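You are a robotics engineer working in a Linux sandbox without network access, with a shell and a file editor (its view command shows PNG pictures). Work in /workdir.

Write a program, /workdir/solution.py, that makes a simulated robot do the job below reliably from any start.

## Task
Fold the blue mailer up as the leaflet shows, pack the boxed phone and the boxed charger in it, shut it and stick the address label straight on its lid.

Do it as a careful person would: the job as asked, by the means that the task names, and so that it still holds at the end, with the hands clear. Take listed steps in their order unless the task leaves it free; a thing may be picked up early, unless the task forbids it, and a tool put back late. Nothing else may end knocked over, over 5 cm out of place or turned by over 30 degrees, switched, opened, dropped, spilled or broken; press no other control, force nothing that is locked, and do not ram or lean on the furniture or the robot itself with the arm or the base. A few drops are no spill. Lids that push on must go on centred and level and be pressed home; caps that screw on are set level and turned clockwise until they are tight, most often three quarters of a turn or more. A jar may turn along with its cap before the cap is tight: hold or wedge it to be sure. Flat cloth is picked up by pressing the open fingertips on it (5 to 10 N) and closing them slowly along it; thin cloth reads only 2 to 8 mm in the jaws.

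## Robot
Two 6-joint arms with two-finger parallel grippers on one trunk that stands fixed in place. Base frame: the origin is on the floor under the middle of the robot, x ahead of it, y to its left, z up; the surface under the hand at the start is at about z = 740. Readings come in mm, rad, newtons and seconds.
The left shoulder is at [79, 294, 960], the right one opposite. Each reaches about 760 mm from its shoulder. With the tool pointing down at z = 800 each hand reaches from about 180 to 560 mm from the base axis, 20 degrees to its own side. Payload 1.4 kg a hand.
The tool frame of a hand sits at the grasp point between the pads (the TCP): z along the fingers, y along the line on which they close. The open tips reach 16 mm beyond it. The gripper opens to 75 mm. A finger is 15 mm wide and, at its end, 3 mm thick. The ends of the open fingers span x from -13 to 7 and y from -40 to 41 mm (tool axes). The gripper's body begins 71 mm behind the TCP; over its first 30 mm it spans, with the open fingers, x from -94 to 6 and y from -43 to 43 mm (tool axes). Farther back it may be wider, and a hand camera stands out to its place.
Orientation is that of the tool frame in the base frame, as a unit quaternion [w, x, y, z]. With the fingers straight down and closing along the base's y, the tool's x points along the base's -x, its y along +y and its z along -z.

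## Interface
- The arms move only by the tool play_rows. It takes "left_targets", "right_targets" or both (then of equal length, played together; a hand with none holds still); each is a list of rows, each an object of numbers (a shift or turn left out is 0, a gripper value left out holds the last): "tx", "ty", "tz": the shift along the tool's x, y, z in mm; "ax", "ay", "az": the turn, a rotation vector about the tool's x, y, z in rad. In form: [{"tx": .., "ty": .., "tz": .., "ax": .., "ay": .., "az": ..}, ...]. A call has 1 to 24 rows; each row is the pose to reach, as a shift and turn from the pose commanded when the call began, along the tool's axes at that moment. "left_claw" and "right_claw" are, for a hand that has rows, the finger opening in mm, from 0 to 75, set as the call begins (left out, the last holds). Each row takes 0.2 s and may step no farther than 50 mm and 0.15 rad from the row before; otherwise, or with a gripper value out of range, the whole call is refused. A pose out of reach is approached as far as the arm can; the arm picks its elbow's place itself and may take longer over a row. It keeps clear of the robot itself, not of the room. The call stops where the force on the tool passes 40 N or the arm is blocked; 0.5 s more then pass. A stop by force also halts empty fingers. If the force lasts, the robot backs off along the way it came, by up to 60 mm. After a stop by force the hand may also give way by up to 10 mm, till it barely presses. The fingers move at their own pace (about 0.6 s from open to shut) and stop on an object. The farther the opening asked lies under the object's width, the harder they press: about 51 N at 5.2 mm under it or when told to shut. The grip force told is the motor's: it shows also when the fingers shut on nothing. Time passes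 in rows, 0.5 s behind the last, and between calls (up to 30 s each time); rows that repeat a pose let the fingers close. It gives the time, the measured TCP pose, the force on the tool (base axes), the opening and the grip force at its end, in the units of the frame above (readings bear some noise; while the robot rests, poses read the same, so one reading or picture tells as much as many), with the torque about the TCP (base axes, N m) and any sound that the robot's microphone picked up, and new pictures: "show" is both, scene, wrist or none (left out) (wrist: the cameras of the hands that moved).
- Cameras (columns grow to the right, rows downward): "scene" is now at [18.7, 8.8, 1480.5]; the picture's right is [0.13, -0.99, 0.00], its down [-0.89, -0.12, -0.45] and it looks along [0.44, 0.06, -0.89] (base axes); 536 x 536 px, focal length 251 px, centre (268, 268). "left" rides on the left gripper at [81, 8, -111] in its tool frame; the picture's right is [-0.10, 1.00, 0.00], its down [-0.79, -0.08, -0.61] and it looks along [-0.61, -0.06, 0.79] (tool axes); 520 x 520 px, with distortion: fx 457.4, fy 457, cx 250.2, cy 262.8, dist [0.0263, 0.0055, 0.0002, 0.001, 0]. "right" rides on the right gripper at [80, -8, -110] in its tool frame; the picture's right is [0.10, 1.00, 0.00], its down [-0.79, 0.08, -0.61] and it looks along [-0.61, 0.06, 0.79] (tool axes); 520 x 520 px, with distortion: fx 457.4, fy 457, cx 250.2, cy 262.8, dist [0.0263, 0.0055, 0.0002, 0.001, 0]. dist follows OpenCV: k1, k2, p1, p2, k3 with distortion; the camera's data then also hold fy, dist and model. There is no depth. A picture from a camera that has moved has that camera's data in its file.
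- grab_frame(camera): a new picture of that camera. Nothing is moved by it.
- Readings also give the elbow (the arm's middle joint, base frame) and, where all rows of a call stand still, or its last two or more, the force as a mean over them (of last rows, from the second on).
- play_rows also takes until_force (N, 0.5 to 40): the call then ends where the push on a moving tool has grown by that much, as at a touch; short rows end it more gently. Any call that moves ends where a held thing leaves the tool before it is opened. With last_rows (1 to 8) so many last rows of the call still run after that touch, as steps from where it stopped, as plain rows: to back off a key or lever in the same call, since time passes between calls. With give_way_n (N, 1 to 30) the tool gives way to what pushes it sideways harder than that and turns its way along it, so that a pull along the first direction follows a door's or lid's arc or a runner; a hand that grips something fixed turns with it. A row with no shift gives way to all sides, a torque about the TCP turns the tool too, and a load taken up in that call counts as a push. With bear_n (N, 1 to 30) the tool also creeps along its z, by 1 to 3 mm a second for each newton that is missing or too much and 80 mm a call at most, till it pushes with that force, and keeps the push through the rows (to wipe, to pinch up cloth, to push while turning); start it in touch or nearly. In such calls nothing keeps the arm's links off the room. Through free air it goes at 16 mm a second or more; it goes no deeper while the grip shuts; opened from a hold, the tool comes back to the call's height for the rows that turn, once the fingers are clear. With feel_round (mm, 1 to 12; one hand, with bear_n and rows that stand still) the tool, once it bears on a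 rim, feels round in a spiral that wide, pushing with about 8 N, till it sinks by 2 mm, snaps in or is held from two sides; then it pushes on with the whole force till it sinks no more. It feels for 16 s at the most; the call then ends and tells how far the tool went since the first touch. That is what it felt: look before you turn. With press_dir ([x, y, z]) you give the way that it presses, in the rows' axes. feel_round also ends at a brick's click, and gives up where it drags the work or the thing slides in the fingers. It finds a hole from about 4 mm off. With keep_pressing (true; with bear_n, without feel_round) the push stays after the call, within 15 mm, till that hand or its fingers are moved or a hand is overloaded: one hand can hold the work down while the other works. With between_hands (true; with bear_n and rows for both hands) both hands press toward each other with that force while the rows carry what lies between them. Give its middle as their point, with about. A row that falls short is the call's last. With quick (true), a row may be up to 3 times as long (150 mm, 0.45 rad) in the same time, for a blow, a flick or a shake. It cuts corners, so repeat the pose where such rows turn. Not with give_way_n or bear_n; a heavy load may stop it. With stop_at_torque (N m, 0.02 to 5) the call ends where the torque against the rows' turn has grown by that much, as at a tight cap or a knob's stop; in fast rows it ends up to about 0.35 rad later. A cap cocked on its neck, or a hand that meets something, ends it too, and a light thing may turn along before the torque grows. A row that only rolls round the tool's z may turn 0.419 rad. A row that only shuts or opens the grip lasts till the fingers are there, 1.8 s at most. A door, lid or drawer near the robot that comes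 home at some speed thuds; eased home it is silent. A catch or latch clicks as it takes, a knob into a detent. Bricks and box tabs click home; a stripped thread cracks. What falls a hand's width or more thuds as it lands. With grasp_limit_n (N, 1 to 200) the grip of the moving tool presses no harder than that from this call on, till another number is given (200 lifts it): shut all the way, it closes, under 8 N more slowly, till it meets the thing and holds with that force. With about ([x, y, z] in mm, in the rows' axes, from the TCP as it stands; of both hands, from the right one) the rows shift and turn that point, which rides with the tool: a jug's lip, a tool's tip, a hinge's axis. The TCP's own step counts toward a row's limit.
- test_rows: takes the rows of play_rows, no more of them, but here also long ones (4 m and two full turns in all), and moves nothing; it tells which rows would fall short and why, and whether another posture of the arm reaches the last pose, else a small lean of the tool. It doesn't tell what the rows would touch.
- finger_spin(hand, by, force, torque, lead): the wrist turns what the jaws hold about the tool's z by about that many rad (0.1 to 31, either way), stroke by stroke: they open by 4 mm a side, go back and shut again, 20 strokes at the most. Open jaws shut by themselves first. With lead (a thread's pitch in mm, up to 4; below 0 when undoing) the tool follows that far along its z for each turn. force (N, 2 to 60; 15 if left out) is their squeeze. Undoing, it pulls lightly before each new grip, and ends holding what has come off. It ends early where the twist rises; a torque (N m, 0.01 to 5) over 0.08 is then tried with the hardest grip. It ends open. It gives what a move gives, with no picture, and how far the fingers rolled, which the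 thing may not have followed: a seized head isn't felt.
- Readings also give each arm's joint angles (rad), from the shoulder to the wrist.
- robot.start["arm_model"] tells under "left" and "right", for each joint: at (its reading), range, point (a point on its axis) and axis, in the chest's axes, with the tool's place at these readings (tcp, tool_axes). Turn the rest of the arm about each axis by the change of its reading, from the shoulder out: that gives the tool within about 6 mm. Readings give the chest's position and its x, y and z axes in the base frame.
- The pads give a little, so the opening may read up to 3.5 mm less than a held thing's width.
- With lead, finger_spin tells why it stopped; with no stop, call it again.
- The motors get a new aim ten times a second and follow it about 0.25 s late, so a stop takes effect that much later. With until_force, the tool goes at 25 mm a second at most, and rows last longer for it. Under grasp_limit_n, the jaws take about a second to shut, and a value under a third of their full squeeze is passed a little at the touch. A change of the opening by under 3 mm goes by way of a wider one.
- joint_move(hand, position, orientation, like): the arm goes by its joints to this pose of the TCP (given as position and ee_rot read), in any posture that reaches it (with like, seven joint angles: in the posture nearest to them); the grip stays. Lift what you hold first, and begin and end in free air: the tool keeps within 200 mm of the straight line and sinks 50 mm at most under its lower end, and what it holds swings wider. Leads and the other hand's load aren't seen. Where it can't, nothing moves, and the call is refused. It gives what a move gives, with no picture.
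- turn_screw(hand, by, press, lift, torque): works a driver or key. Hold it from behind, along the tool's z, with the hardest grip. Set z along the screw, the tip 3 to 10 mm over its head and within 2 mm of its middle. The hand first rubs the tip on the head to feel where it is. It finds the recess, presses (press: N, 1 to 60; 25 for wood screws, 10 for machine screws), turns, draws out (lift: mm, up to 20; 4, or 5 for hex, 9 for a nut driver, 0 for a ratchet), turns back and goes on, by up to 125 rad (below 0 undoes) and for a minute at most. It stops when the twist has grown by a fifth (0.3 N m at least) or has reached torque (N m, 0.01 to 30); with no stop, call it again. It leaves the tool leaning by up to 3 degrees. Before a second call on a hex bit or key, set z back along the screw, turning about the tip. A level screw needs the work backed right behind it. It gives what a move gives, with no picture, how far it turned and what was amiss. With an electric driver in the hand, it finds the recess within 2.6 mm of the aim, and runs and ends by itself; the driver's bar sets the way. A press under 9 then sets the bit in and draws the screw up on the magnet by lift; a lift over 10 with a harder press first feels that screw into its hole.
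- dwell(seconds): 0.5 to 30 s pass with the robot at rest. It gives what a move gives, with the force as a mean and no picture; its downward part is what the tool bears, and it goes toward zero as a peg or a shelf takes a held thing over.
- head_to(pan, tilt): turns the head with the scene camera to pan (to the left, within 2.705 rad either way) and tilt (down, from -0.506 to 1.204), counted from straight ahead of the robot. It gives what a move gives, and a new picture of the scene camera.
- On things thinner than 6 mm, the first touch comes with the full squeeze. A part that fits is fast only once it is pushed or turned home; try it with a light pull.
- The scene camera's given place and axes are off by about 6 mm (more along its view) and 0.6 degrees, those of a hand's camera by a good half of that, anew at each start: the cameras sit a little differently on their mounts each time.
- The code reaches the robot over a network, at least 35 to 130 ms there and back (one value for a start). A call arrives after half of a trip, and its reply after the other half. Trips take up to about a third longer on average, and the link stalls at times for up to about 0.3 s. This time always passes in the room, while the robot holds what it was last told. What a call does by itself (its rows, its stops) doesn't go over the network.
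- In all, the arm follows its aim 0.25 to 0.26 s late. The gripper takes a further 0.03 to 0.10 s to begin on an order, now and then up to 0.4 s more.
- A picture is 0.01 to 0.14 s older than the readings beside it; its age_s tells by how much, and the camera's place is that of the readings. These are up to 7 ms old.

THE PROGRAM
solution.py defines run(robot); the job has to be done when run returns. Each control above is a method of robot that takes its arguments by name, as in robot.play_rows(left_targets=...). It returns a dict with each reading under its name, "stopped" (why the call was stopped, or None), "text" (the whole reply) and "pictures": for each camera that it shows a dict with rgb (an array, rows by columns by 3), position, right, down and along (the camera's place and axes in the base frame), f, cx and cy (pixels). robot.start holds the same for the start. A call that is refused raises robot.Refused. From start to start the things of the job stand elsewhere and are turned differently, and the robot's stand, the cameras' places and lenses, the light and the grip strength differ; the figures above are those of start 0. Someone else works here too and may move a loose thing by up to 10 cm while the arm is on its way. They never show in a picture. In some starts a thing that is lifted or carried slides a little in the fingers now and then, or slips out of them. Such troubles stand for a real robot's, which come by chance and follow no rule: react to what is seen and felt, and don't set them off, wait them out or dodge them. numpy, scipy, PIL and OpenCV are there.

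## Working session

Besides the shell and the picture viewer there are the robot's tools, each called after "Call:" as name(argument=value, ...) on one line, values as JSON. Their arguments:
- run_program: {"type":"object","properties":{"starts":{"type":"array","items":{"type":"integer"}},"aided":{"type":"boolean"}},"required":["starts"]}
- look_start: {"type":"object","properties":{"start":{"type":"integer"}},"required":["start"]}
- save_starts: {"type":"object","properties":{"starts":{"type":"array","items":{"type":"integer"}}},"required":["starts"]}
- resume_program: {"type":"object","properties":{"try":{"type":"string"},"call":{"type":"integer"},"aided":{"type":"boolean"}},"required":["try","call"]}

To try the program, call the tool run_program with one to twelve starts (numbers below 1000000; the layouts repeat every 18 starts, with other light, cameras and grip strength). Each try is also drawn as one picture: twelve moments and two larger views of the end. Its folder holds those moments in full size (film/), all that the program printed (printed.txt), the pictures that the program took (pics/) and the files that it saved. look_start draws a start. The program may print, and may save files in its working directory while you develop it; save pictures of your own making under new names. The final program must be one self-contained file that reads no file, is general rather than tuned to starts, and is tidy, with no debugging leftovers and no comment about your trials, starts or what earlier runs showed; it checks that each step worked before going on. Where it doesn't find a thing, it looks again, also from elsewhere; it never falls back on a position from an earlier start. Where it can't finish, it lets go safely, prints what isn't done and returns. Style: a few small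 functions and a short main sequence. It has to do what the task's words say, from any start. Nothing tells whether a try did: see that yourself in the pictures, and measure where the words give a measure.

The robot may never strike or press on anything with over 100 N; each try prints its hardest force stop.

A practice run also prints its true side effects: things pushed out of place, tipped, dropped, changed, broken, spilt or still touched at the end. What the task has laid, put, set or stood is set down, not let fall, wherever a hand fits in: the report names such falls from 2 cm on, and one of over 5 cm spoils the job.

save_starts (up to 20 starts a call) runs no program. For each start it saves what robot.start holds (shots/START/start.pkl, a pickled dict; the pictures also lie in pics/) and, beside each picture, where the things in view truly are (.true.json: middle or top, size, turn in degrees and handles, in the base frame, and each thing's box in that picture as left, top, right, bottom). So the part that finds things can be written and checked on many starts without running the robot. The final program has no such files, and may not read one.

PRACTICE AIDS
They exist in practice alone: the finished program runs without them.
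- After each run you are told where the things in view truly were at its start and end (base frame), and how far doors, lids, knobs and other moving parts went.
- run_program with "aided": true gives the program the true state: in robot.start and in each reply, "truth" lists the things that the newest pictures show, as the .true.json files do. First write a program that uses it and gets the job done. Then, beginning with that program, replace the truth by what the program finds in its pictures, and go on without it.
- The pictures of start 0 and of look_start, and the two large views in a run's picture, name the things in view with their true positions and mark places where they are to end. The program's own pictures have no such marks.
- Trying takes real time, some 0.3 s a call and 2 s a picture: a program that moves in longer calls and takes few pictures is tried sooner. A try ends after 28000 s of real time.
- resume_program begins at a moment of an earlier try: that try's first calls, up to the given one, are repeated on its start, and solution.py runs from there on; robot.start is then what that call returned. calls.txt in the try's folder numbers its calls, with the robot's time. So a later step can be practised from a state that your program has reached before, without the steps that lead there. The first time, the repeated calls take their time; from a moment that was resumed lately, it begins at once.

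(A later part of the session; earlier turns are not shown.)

```bash
cd /workdir; ls; wc -l src/*
```

```text
dev
pics
runs
shots
solution.py
src
start0
v
      0 src/__pycache__
    296 src/p1_arm.py
    227 src/p2_world.py
    351 src/p3_see.py
    388 src/p4_fold.py
    195 src/p5_pack.py
    136 src/p6_main.py
   1593 total
```

```bash
cd /workdir; cat src/p1_arm.py src/p2_world.py
```

```text
"""Fold a mailer, pack two boxed goods in it, shut it and label it, with two soft-jointed arms.

Lengths are in mm, forces in N, joint angles in rad and all other angles in degrees.
"""
from itertools import product

import cv2
import numpy as np
from scipy.sparse.csgraph import shortest_path
from scipy.spatial.distance import cdist
from scipy.spatial.transform import Rotation

TABLE = 740.
SIDE = {'left': 1, 'right': -1}
HAND = {1: 'left', -1: 'right'}
OTHER = {'left': 'right', 'right': 'left'}
X, Y, Z = np.eye(3)
NIL = np.zeros(3)


class Trouble(Exception):
    """A step did not go as it should."""


# ---------------------------------------------------------------- frames

def spin(vector):
    return cv2.Rodrigues(np.array(vector, float))[0]


def turn(axis, degrees):
    return spin(axis * np.radians(degrees))


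def frame(R=np.eye(3), p=NIL):
    T = np.eye(4)
    T[:3, :3], T[:3, 3] = R, p
    return T


def inv(T):
    return frame(T[:3, :3].T, -T[:3, :3].T @ T[:3, 3])


def apply(T, points):
    return np.asarray(points, float) @ T[:3, :3].T + T[:3, 3]


def shift(T, x=0, y=0, z=0):
    return frame(p=[x, y, z]) @ T


def twist(v):
    return frame(spin(v[3:]), v[:3])


def untwist(T):
    return np.r_[T[:3, 3], Rotation.from_matrix(T[:3, :3]).as_rotvec()]


def blend(A, B, t):
    return frame(A[:3, :3] @ spin(untwist(inv(A) @ B)[3:] * t), A[:3, 3] + t * (B[:3, 3] - A[:3, 3]))


def gap(A, B):
    """The distance and the angle (rad) between two frames."""
    return np.linalg.norm(untwist(inv(A) @ B).reshape(2, 3), axis=1)


def on_table(x, y, yaw=0):
    return frame(turn(Z, yaw), [x, y, TABLE])


def heading(T):
    return np.degrees(np.arctan2(T[1, 0], T[0, 0]))


def tilt(yaw, to_x=0, to_y=0):
    """Fingers down with the camera looking toward yaw, then the wrist leant toward +x and toward +y."""
    return turn(X, -to_y) @ turn(Y, to_x) @ turn(Z, yaw) @ np.diag([-1., 1, -1])


def at(point, R, jaw=0):
    """The tool frame that puts the fingertips on a point, or the one tip that stands at jaw along the tool's y."""
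    return frame(R, point - R @ [0, jaw, 16])


def fractions(count):
    count = int(np.ceil(count - 1e-6))
    return np.arange(1, count + 1) / count


def lookup(key, rows):
    """The other columns of a table, where its first column reads key."""
    columns = np.array(rows, float).T
    return [np.interp(key, columns[0], column) for column in columns[1:]]


# ---------------------------------------------------------------- the arms

Q_MIN = np.array([-2.583, -1.535, .4, -1.535, .035, -2.059])
Q_MAX = np.array([3.019, 2.059, 3.054, 1.535, 3.106, 2.059])
Q_MID = np.array([.4, .6, 1.5, 1., 1.57, 0])
FLANGE = np.array([[0., 0, 1], [0, 1, 0], [-1, 0, 0]])
STIFF = np.array([80, 80, 80, 10, 10, 10]) * 1e3        # N mm / rad
DRAG = np.array([6, 16, 11, 7, 3, 8]) * 1e-3            # how far friction makes each joint lag
# The error model: joint zeros, flex under weight, gains, backlash, the arm's mount and the camera's mount.
ERROR_SPREAD = np.r_[.01, .013, .013, .055, .03, .05, 0, .001, .002, .005, .007, .004, np.full(6, .004), np.full(6, .001),
                     2.5, 1.5, 2, .003, .003, .002, 4, 4, 4, .004, .004, .003]
ERROR_MEAN = np.r_[np.zeros(6), 0, .0012, .0007, .01, .009, .0035, 0, 0, 0, 0, -.005, 0, -.0027, np.full(5, -.0007), 0, 0, -1, 0, -.016, np.zeros(7)]
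# The readings are made to hold at a home pose, so wrong joint zeros show as this shift of the left arm's mount.
HOME_SHIFT = np.array([[0, 0, 0, 235, 0, 0], [284, 0, 0, 0, -162, 41], [0, 0, 0, -42, 0, 0]])
# Balls (x, y, z, radius) that fill one finger and the rest of the hand, in the tool frame.
FINGER = np.array([[0, 1, 12, 5], [-2, 2, 2, 7], [-1, 4, -12, 8], [-18, 4, -12, 9], [-3, 6, -30, 10], [-20, 6, -30, 10],
                   [-36, 6, -31, 10], [-8, 11, -53, 15], [-32, 11, -53, 15], [-56, 11, -55, 15]], float)
PALM = np.array([[x, y, -83, 22] for x in (-12, -44, -76) for y in (-28, 0, 28)]
                + [[-45, -47, -80, 16], [-45, 47, -80, 16], [-44, 0, -125, 33], [-44, 0, -168, 36], [88, 8, -121, 24],
                   [0, 0, -124, 9], [18, 2, -124, 9], [36, 4, -124, 9], [54, 6, -124, 9]], float)


def chain(hand, q):
    """Joint points, joint axes and the tool frame at joint angles q."""
    s = SIDE[hand]
    R0 = spin(-s * q[0] * Z)
    R3 = R0 @ spin((q[1] + q[2] + q[3] - np.pi / 2) * Y)
    R4 = R3 @ spin(s * (q[4] - np.pi / 2) * Z)
    R5 = R4 @ spin(-s * q[5] * X)
    points = np.cumsum([[60, 300 * s, 960], R0 @ [20, 0, 0], R0 @ spin(q[1] * Y) @ [0, 0, 264],
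                        R0 @ spin((q[1] + q[2] - np.pi / 2) * Y) @ [245, 0, 60], R3 @ [74, 0, 0], NIL], axis=0)
    axes = np.array([-s * Z, R0[:, 1], R0[:, 1], R0[:, 1], s * R3[:, 2], -s * R4[:, 0]])
    return points, axes, frame(R5 @ FLANGE, points[5] + R5 @ [166.3, 0, -44])


def fk(hand, q):
    return chain(hand, q)[2]


def ik(hand, T):
    """Joint angles for a tool frame; where the arm is too short, its elbow is overstretched."""
    s = SIDE[hand]
    wrist = apply(T, [-44, 0, -166.3]) - [60, 300 * s, 960]
    bearing = np.arctan2(wrist[1], wrist[0])
    M = spin(-bearing * Z) @ T[:3, :3] @ FLANGE.T
    yaw, pitch = np.arcsin(np.clip(M[1, 0], -1, 1)), np.arctan2(-M[0, 0], -M[2, 0]) + np.pi / 2
    N = spin(-yaw * Z) @ spin(-pitch * Y) @ M
    out, up = np.hypot(*wrist[:2]) - 20 - 74 * np.cos(pitch), wrist[2] + 74 * np.sin(pitch)
    fore = np.hypot(245, 60)
    cosine = (out ** 2 + up ** 2 - 264 ** 2 - fore ** 2) / (2 * 264 * fore)
    bend = np.arccos(max(cosine, -1)) if cosine < 1 else 1 - cosine
    shoulder = np.arctan2(out, up) - np.arctan2(fore * np.sin(bend), 264 + fore * np.cos(bend))
    elbow = bend + np.arctan2(60, 245)
    return np.array([-s * bearing, shoulder, elbow, pitch + np.pi / 2 - shoulder - elbow, np.pi / 2 + s * yaw,
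                     -s * np.arctan2(N[2, 1], N[1, 1])])


def margin(hand, T):
    """How far the nearest joint is from its limit at this tool frame; below 0 when out of reach."""
    q = ik(hand, T)
    return min((q - Q_MIN).min(), (Q_MAX - q).min())


def within_reach(hand, T):
    """The tool frame T, leant a little about the fingertips if that is needed to keep the joints off their limits."""
    for _ in range(8):
        if margin(hand, T) < .08:
            T = max((at(apply(T, 16 * Z), turn(axis, way) @ T[:3, :3]) for axis in (X, Y, Z) for way in (-2, 2)), key=lambda T: margin(hand, T))
    return T


def true_tool(hand, q, way, error):
    """Where the tool truly is at motor angles q, which last ran in the directions way."""
    points, axes, T = chain(hand, q)
    weight = np.zeros(6)
    spots = [*(points[1:4] + points[2:5]) / 2, apply(T, [-35, 0, -115])]
    for spot, mass, n in zip(spots, (1.4, 1., .5, .9), (2, 3, 4, 6)):
        lever = spot - points[:n]
        weight[:n] += mass * 9.81e-3 * (axes[:n, 1] * lever[:, 0] - axes[:n, 0] * lever[:, 1])
    bent = q + error[:6] + error[6:12] * weight + error[12:18] * (q - Q_MID) + error[18:24] * way
    return frame(p=points[0] + HOME_SHIFT @ error[:6] * [1, SIDE[hand], 1]) @ twist(error[24:30]) @ frame(p=-points[0]) @ fk(hand, bent)


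def read_tool(reply, hand):
    return frame(Rotation.from_quat(np.roll(reply[hand + '_ee_rot'], -1)).as_matrix(), reply[hand + '_position'])


class Arm:
    """One arm: where it truly is (pose), where it shall be (goal), and the pose commanded for that (aim)."""

    def __init__(self, hand, reply):
        self.hand, self.error, self.way, self.load = hand, ERROR_MEAN, np.zeros(6), np.zeros((0, 4))
        self.read(reply)
        self.rest(read_tool(reply, hand))

    def read(self, reply):
        self.q = ik(self.hand, read_tool(reply, self.hand))
        self.width, self.grip = reply[self.hand + '_width'], reply[self.hand + '_finger_force']

    def rest(self, aim):
        self.aim, self.goal_q, self.wrench, self.sure = aim, ik(self.hand, aim), np.zeros(6), True
        self.goal = true_tool(self.hand, self.goal_q, self.way, self.error)

    @property
    def pose(self):
        return true_tool(self.hand, self.q, self.way, self.error)

    def motors(self, T):
        q = wanted = ik(self.hand, T)
        for _ in range(3):
            q = q + wanted - ik(self.hand, true_tool(self.hand, q, self.way, self.error))
        return q

    def command(self, T, wrench):
        """The aim under which the soft joints hold the tool at T while its fingertips exert the wrench."""
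        q = self.motors(T)
        self.way = np.clip(self.way + (q - self.goal_q) / 1.5e-3, -1, 1)
        self.goal, self.goal_q, self.wrench = T, q, wrench
        points, axes, tool = chain(self.hand, q)
        give = (np.cross(axes, apply(tool, 16 * Z) - points) @ wrench[:3] + axes @ wrench[3:]) / STIFF
        give /= max(1, *gap(tool, fk(self.hand, q + give)) / [92, .3])
        return fk(self.hand, np.clip(q + DRAG * self.way + give, Q_MIN + .02, Q_MAX - .02))

    def mend(self):
        """The aim that takes out what the joints still miss of their goal."""
        miss = self.goal_q - self.q
        back = (miss * self.way < 0) & (np.abs(miss) > 2e-3)
        step = miss * ((miss * self.way > 0) | back) - 1.6 * DRAG * self.way * back
        self.way = np.where(back, -self.way, self.way)
        return fk(self.hand, np.clip(ik(self.hand, self.aim) + np.clip(step, -.04, .04), Q_MIN + .02, Q_MAX - .02))

    def balls(self, q, width):
        """Balls that fill the arm when its joints truly stand at q: fingers first, the upper arm last."""
        points, axes, T = chain(self.hand, q)
        jaw = FINGER + [0, width / 2, 0, 0]
        tool = np.vstack([jaw, jaw * [1, -1, 1, 1], self.load, PALM * [1, SIDE[self.hand], 1, 1]])
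        links = np.vstack([points[4] + SIDE[self.hand] * 45 * axes[4], np.linspace(points[3], points[2], 7),
                           np.linspace(points[2], points[1], 6)[1:-1]])
        return np.vstack([np.c_[apply(T, tool[:, :3]), tool[:, 3]], np.c_[links, np.full(len(links), 40)]])

    @property
    def shape(self):
        return self.balls(ik(self.hand, self.pose), self.width)


class Rig:
    """Both arms on the robot."""

    def __init__(self, robot):
        self.robot, self.heard = robot, ''
        self.arms = {hand: Arm(hand, robot.start) for hand in SIDE}

    def play(self, aims, **options):
        """Command a list of poses for one hand, or for each."""
        for hand, poses in aims.items():
            arm = self.arms[hand]
            options[hand + '_targets'] = [dict(zip(('tx', 'ty', 'tz', 'ax', 'ay', 'az'), untwist(inv(arm.aim) @ T).tolist())) for T in poses]
        reply = self.robot.play_rows(**options)
        self.heard += reply['text']
        short = 'out of reach' in reply['text'] and not reply['stopped']
        for hand, arm in self.arms.items():
            arm.read(reply)
            arm.aim = aims.get(hand, [arm.aim])[-1]
            if 'now the measured' in reply['text']:
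                arm.rest(read_tool(reply, hand))
            elif short and hand in aims:
                arm.rest(read_tool(reply, hand))
                arm.sure = False
        if short or reply['stopped']:
            raise Trouble(reply['stopped'] or 'an arm could not reach')

    def move(self, paths, step=10, jaws=None, hold=0, settle=0, grip=200):
        """Take one hand, or both in step, through lists of (true tool frame, wrench), by at most step mm a row."""
        arms = [self.arms[hand] for hand in paths]
        if min(margin(hand, T) for hand, path in paths.items() for T, _ in path) < -.15:
            raise Trouble('a pose lies beyond the arm')
        aims = [[arm.aim for arm in arms]]
        for ends in zip(*paths.values()):
            legs = [(arm, arm.goal, arm.wrench, *end) for arm, end in zip(arms, ends)]
            rows = max(max(1, *gap(A, B) / [step, min(.13, step / 100)], np.linalg.norm((g - f)[:3]) / 7) for _, A, f, B, g in legs)
            for t in fractions(rows):
                pairs = list(zip(aims[-1], [arm.command(blend(A, B, t), f + (g - f) * t) for arm, A, f, B, g in legs]))
                aims += [[blend(*pair, part) for pair in pairs] for part in fractions(max(max(1, *gap(*pair) / [49, .148]) for pair in pairs))]
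        aims += aims[-1:] * hold
        options = {} if jaws is None else {'grasp_limit_n': float(grip), **{hand + '_claw': float(jaws) for hand in paths}}
        for k in range(1, len(aims), 24):
            self.play(dict(zip(paths, zip(*aims[k:k + 24]))), **options)
        for _ in range(settle):
            self.play({arm.hand: [arm.mend()] for arm in arms})

    def swing(self, hand, T):
        """Go to T by the robot's own joint move, after which the commanded pose is known exactly."""
        arm = self.arms[hand]
        quaternion = np.roll(Rotation.from_matrix(T[:3, :3]).as_quat(), 1)
        before = arm.q
        arm.read(self.robot.joint_move(hand=hand, position=T[:3, 3].tolist(), orientation=quaternion.tolist()))
        arm.way = np.clip(arm.way + (arm.q - before) / 1.5e-3, -1, 1)
        arm.rest(T)


# ---------------------------------------------------------------- the things

def blank():
    """Each panel's parent, a point of its crease, the way it runs from there, and its outline on the flat blank.

    The mailer's frame lies under the middle of its base, with x toward the lid; the card is 3 mm thick.
    """
    whole = {'base': (None, 0, 1, [(-51.6, 93.2), (51.6, 93.2)]),
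             'front': ('base', -51.6, -1, [(-104.2, 3.5), (-107, 8.3), (-114.6, 10.7), (-114.6, 90), (-51.6, 90)]),
             'back': ('base', 51.6, 1, [(51.6, 90), (114.2, 90)]),
             'lid': ('back', 114.2, 1, [(114.2, 82.5), (215, 82.5)]),
             'tuck': ('lid', 215, 1, [(215, 77.3), (251, 77.3), (261, 74.3), (268, 67.3), (271, 57)])}
    panels = {name: (parent, x * X, way * X, np.array(half + [(a, -b) for a, b in half[::-1]]))
              for name, (parent, x, way, half) in whole.items()}
    for s in (1, -1):
        for name, parent, outline in (
                ('front ear', 'front', [(-112.8, 90), (-111.5, 112), (-98, 137), (-58, 137), (-54.5, 132), (-55, 90)]),
                ('back ear', 'back', [(55, 90), (54.5, 132), (58, 137), (98, 137), (111.5, 112), (112.8, 90)]),
                ('wing', 'lid', [(116, 82.5), (120.3, 97), (127.3, 110.5), (139.5, 124), (158, 136), (188.3, 136), (207.2, 82.5)]),
                ('outer', 'base', [(-53, 93.2), (-53, 156.3), (53, 156.3), (53, 93.2)]),
                ('top', ('outer', s), [(-48.4, 156.3), (-48.2, 163), (48.2, 163), (48.4, 156.3)]),
                ('inner', ('top', s), [(-48.2, 163), (-46, 223.3), (46, 223.3), (48.2, 163)])):
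            panels[name, s] = (parent, outline[0][1] * s * Y, s * Y, (np.array(outline) * [1, s])[::s])
    return panels


PANELS = blank()
BOUNDS = np.array([[[*outline.min(0), 0], [*outline.max(0), 3]] for *_, outline in PANELS.values()])
GOODS = {'phone': (128, 56, 19), 'charger': (78, 46, 20)}
LABEL, FEEDER_TOP, LID_TOP = (80, 60, 0), 75, 63.5


def folded(angles):
    """The frame that takes each panel from the flat blank to where it is at these angles."""
    frames = {}
    for name, (parent, point, way, _) in PANELS.items():
        R, pivot = turn(way[1] * X - way[0] * Y, angles.get(name, 0)), point + 1.5 * Z
        frames[name] = frames.get(parent, np.eye(4)) @ frame(R, pivot - R @ pivot)
    return frames


def block(T, low, high, room):
    """A box, from corner low to corner high of frame T, that the arms should pass at a distance of room."""
    return inv(T @ frame(p=np.add(low, high) / 2)), np.subtract(high, low) / 2, room


def stack(blocks):
    return [np.array(column) for column in zip(*blocks)]


def clearance(blocks, balls):
    """For each of the stacked blocks, how much more room the balls leave it than is wanted."""
    frames, halves, wanted = blocks
    beyond = np.abs(frames[:, :3, :3] @ balls[:, :3].T + frames[:, :3, 3:]) - halves[:, :, None]
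    return (np.linalg.norm(np.maximum(beyond, 0), axis=1) + np.minimum(beyond.max(1), 0) - balls[:, 3]).min(1) - wanted


class Thing:
    """Something on the table; its pose, once it is found, lies under its middle, with x along its length."""

    def __init__(self, name, size=None):
        self.name, self.size, self.pose = name, size, None


class Cell(Rig):
    """The arms, and what is known of everything around them."""

    def __init__(self, robot):
        super().__init__(robot)
        self.mailer, self.label = Thing('mailer'), Thing('label', LABEL)
        self.goods = [Thing(name, size) for name, size in GOODS.items()]
        self.angles = dict.fromkeys(list(PANELS)[1:], 0.)
        self.scene_error, self.held, self.seated, self.labelled = np.zeros(6), None, set(), False
        self.corner = self.leaflet = self.front = self.feeder = self.place = None

    def blocks(self, without=None):
        base = np.eye(4)
        blocks = [block(base, [-2000, -2000, 0], [2000, 2000, TABLE], 12), block(base, [-77, -420, 815], [162, 420, 858], 14),
                  block(base, [-50, -50, 873], [50, 50, 1500], 50),
                  *(block(on_table(*self.corner, yaw), [0, -2000, 0], [500, 2000, 2000], 20) for yaw in (45, -45)),
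                  block(on_table(self.leaflet, self.corner[1]) @ frame(turn(Y, 22)), [0, -250, 0], [200, 250, 260], 15)]
        blocks += [block(self.feeder, [-21, -62, -FEEDER_TOP], [105, 62, 0], 15)] * (without is not self.label)
        blocks += [block(good.pose, np.multiply(good.size, [-.5, -.5, 0]), np.multiply(good.size, [.5, .5, 1]), 12)
                   for good in self.goods if good is not without]
        return blocks + [block(self.mailer.pose @ T, *bounds, 12) for T, bounds in zip(folded(self.angles).values(), BOUNDS)]


# ---------------------------------------------------------------- getting about

FOLDED = -.35, 1.85, 1.4, 1.57, 0       # the joints of an arm that is out of the way, but for the first
# Places to try on a way: so far back along the fingers, then so far ahead, to the hand's own side, and up.
DETOURS = ((0, 0, 0, 40), (0, 0, 0, 90), (0, 0, 0, 160), (45, 0, 0, 0), (110, 0, 0, 0), (0, 0, 90, 0), (0, -40, 0, 70),
           (30, 0, 130, 60), (30, -80, 40, 110), (30, -60, 200, 40), (60, -40, 120, 170))


class Space:
    """What one arm has to keep clear of."""

    def __init__(self, cell, hand, width, without=None):
        self.hand, self.arm, self.width = hand, cell.arms[hand], width
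        self.blocks, self.other = stack(cell.blocks(without)), cell.arms[OTHER[hand]].shape

    def room(self, q):
        """The room that is left to each obstacle, beyond what is wanted, at joint angles q."""
        balls = self.arm.balls(q, self.width)
        apart = cdist(balls[:, :3], self.other[:, :3]) - balls[:, 3:] - self.other[:, 3]
        return np.r_[clearance(self.blocks, balls), apart.min() - 25, apart[2 * len(FINGER):, 2 * len(FINGER):].min() - 50]

    def ease(self, poses, fixed=False):
        """How well the arm reaches all these poses, among all things or the fixed ones: above 0 if it does, 20 at best."""
        reach = 100 * min(margin(self.hand, T) for T in poses) - 4
        return reach - 100 if reach < 0 else min(20, reach, *(self.room(ik(self.hand, T))[:7 if fixed else None].min() + 8 for T in poses))

    def route(self, start, goal):
        """Joint angles to pass from one tool frame to another: the shortest way that leaves the most room."""
        spots = [shift(T @ frame(p=-back * Z), x, y * SIDE[self.hand], z) for T in (start, goal) for back, x, y, z in DETOURS]
        nodes = np.array([ik(self.hand, T) for T in [start, goal] + [T for T in spots if margin(self.hand, T) > .03]])
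        cost, tried = 350 * cdist(nodes, nodes) + 30, set()
        while True:
            came, way = shortest_path(cost, indices=0, return_predecessors=True)[1], [1]
            while way[0]:
                way.insert(0, came[way[0]])
            new = set(zip(way, way[1:])) - tried
            if not new:
                return nodes[way]
            for a, b in new:
                cost[a, b] += 6 * sum((np.minimum(self.room(q), 0) ** 2).sum() for q in between(nodes[a], nodes[b], .055))
            tried |= new


def between(a, b, step):
    return np.linspace(a, b, int(np.linalg.norm(b - a) / step) + 2)[1:]


def travel(cell, hand, T, jaws=None, force=NIL, without=None):
    """Take a hand to T through free air, slowly where it is tight; the jaws change where there is the most room."""
    arm = cell.arms[hand]
    if margin(hand, T) < -.05:
        raise Trouble(f'a pose lies beyond the {hand} arm')
    if not arm.sure:
        cell.swing(hand, shift(arm.aim, z=15))
    space = Space(cell, hand, max(arm.width, jaws or 0), without)
    nodes = space.route(arm.goal, T)
    joints = [nodes[0]]
    for a, b in zip(nodes, nodes[1:]):
        tight = min(space.room(q).min() for q in between(a, b, .1)) < 10
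        joints += [*between(a, b, .06 if tight else .11), b]
    path = [(fk(hand, q), np.r_[force, NIL]) for q in joints[:-1]]
    change = 0 if jaws is None or abs(jaws - arm.width) < 3 else int(np.argmax([min(space.room(q).min(), 15) for q in joints[:-1]]))
    if change:
        cell.move({hand: path[:change]}, step=48)
    cell.move({hand: path[change:]}, step=48, jaws=jaws, hold=max(0, 3 + change - len(path)))


def park(cell, hand):
    travel(cell, hand, fk(hand, [0, *FOLDED]))


def aim_camera(hand, target, R, distance):
    """The tool frame, turned by R, whose camera has the target in plain view at this distance."""
    return frame(R, target - R @ ([81, 8 * SIDE[hand], -111] + distance * np.array([-.45, 0, .89])))


class Hand:
    """A hand that is moved in the frame of a thing; with side -1 that frame is mirrored, left for right."""

    def __init__(self, cell, name, side=1, thing=None):
        self.cell, self.name, self.arm, self.thing = cell, name, cell.arms[name], thing or cell.mailer
        self.flip = np.diag([1., side, 1, 1])

    def world(self, T):
        return within_reach(self.name, self.thing.pose @ self.flip @ T @ self.flip)

    def local(self, T):
        return self.flip @ inv(self.thing.pose) @ T @ self.flip

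    @property
    def pose(self):
        return self.local(self.arm.pose)

    @property
    def goal(self):
        return self.local(self.arm.goal)

    def tip(self, jaw=0):
        return apply(self.pose, [0, jaw, 16])

    def path(self, *items):
        """Poses, each alone or paired with the force (and torque) that the fingertips are to exert, in the base frame."""
        R = (self.thing.pose @ self.flip)[:3, :3]
        pairs = [item if isinstance(item, tuple) else (item, NIL) for item in items]
        return [(self.world(T), np.r_[R @ push[:3], self.flip[1, 1] * R @ np.r_[push, NIL][3:6]]) for T, push in pairs]

    def go(self, *items, **options):
        self.cell.move({self.name: self.path(*items)}, **options)

    def travel(self, T, jaws=None, **options):
        travel(self.cell, self.name, self.world(T), jaws, **options)

    def press(self, T, push, within=6):
        """Lower the fingertips to T, again if they land too far off, and bear on them."""
        push = np.array(push, float)
        for _ in range(3):
            self.go(shift(T, z=6), step=10, settle=1)
            self.go(shift(T, z=-1), (shift(T, z=-1), .15 * push), (T, .4 * push), (T, push), step=3.5)
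            miss = (self.tip() - apply(T, 16 * Z))[:2]
            if np.linalg.norm(miss) < within:
                break
            self.go(T, shift(T, z=12), step=6)
        else:
            self.go(shift(T, z=-1), (T, .4 * push), (T, push), step=3.5)

    def lift(self, height=25):
        self.go(self.pose, shift(self.pose, z=8), shift(self.pose, z=height), step=15)

    def follow(self, T, push, tries=3, **options):
        """Move to T against springy card, pushing harder for what the tips still miss; returns the push."""
        for _ in range(tries):
            self.go((T, push), step=8, **options)
            miss, options = apply(T, 16 * Z) - self.tip(), {}
            if np.linalg.norm(miss) < 2.2:
                break
            push = push + miss * [.22, .22, .4]
            push /= max(1, np.linalg.norm(push) / 12)
        return push
```

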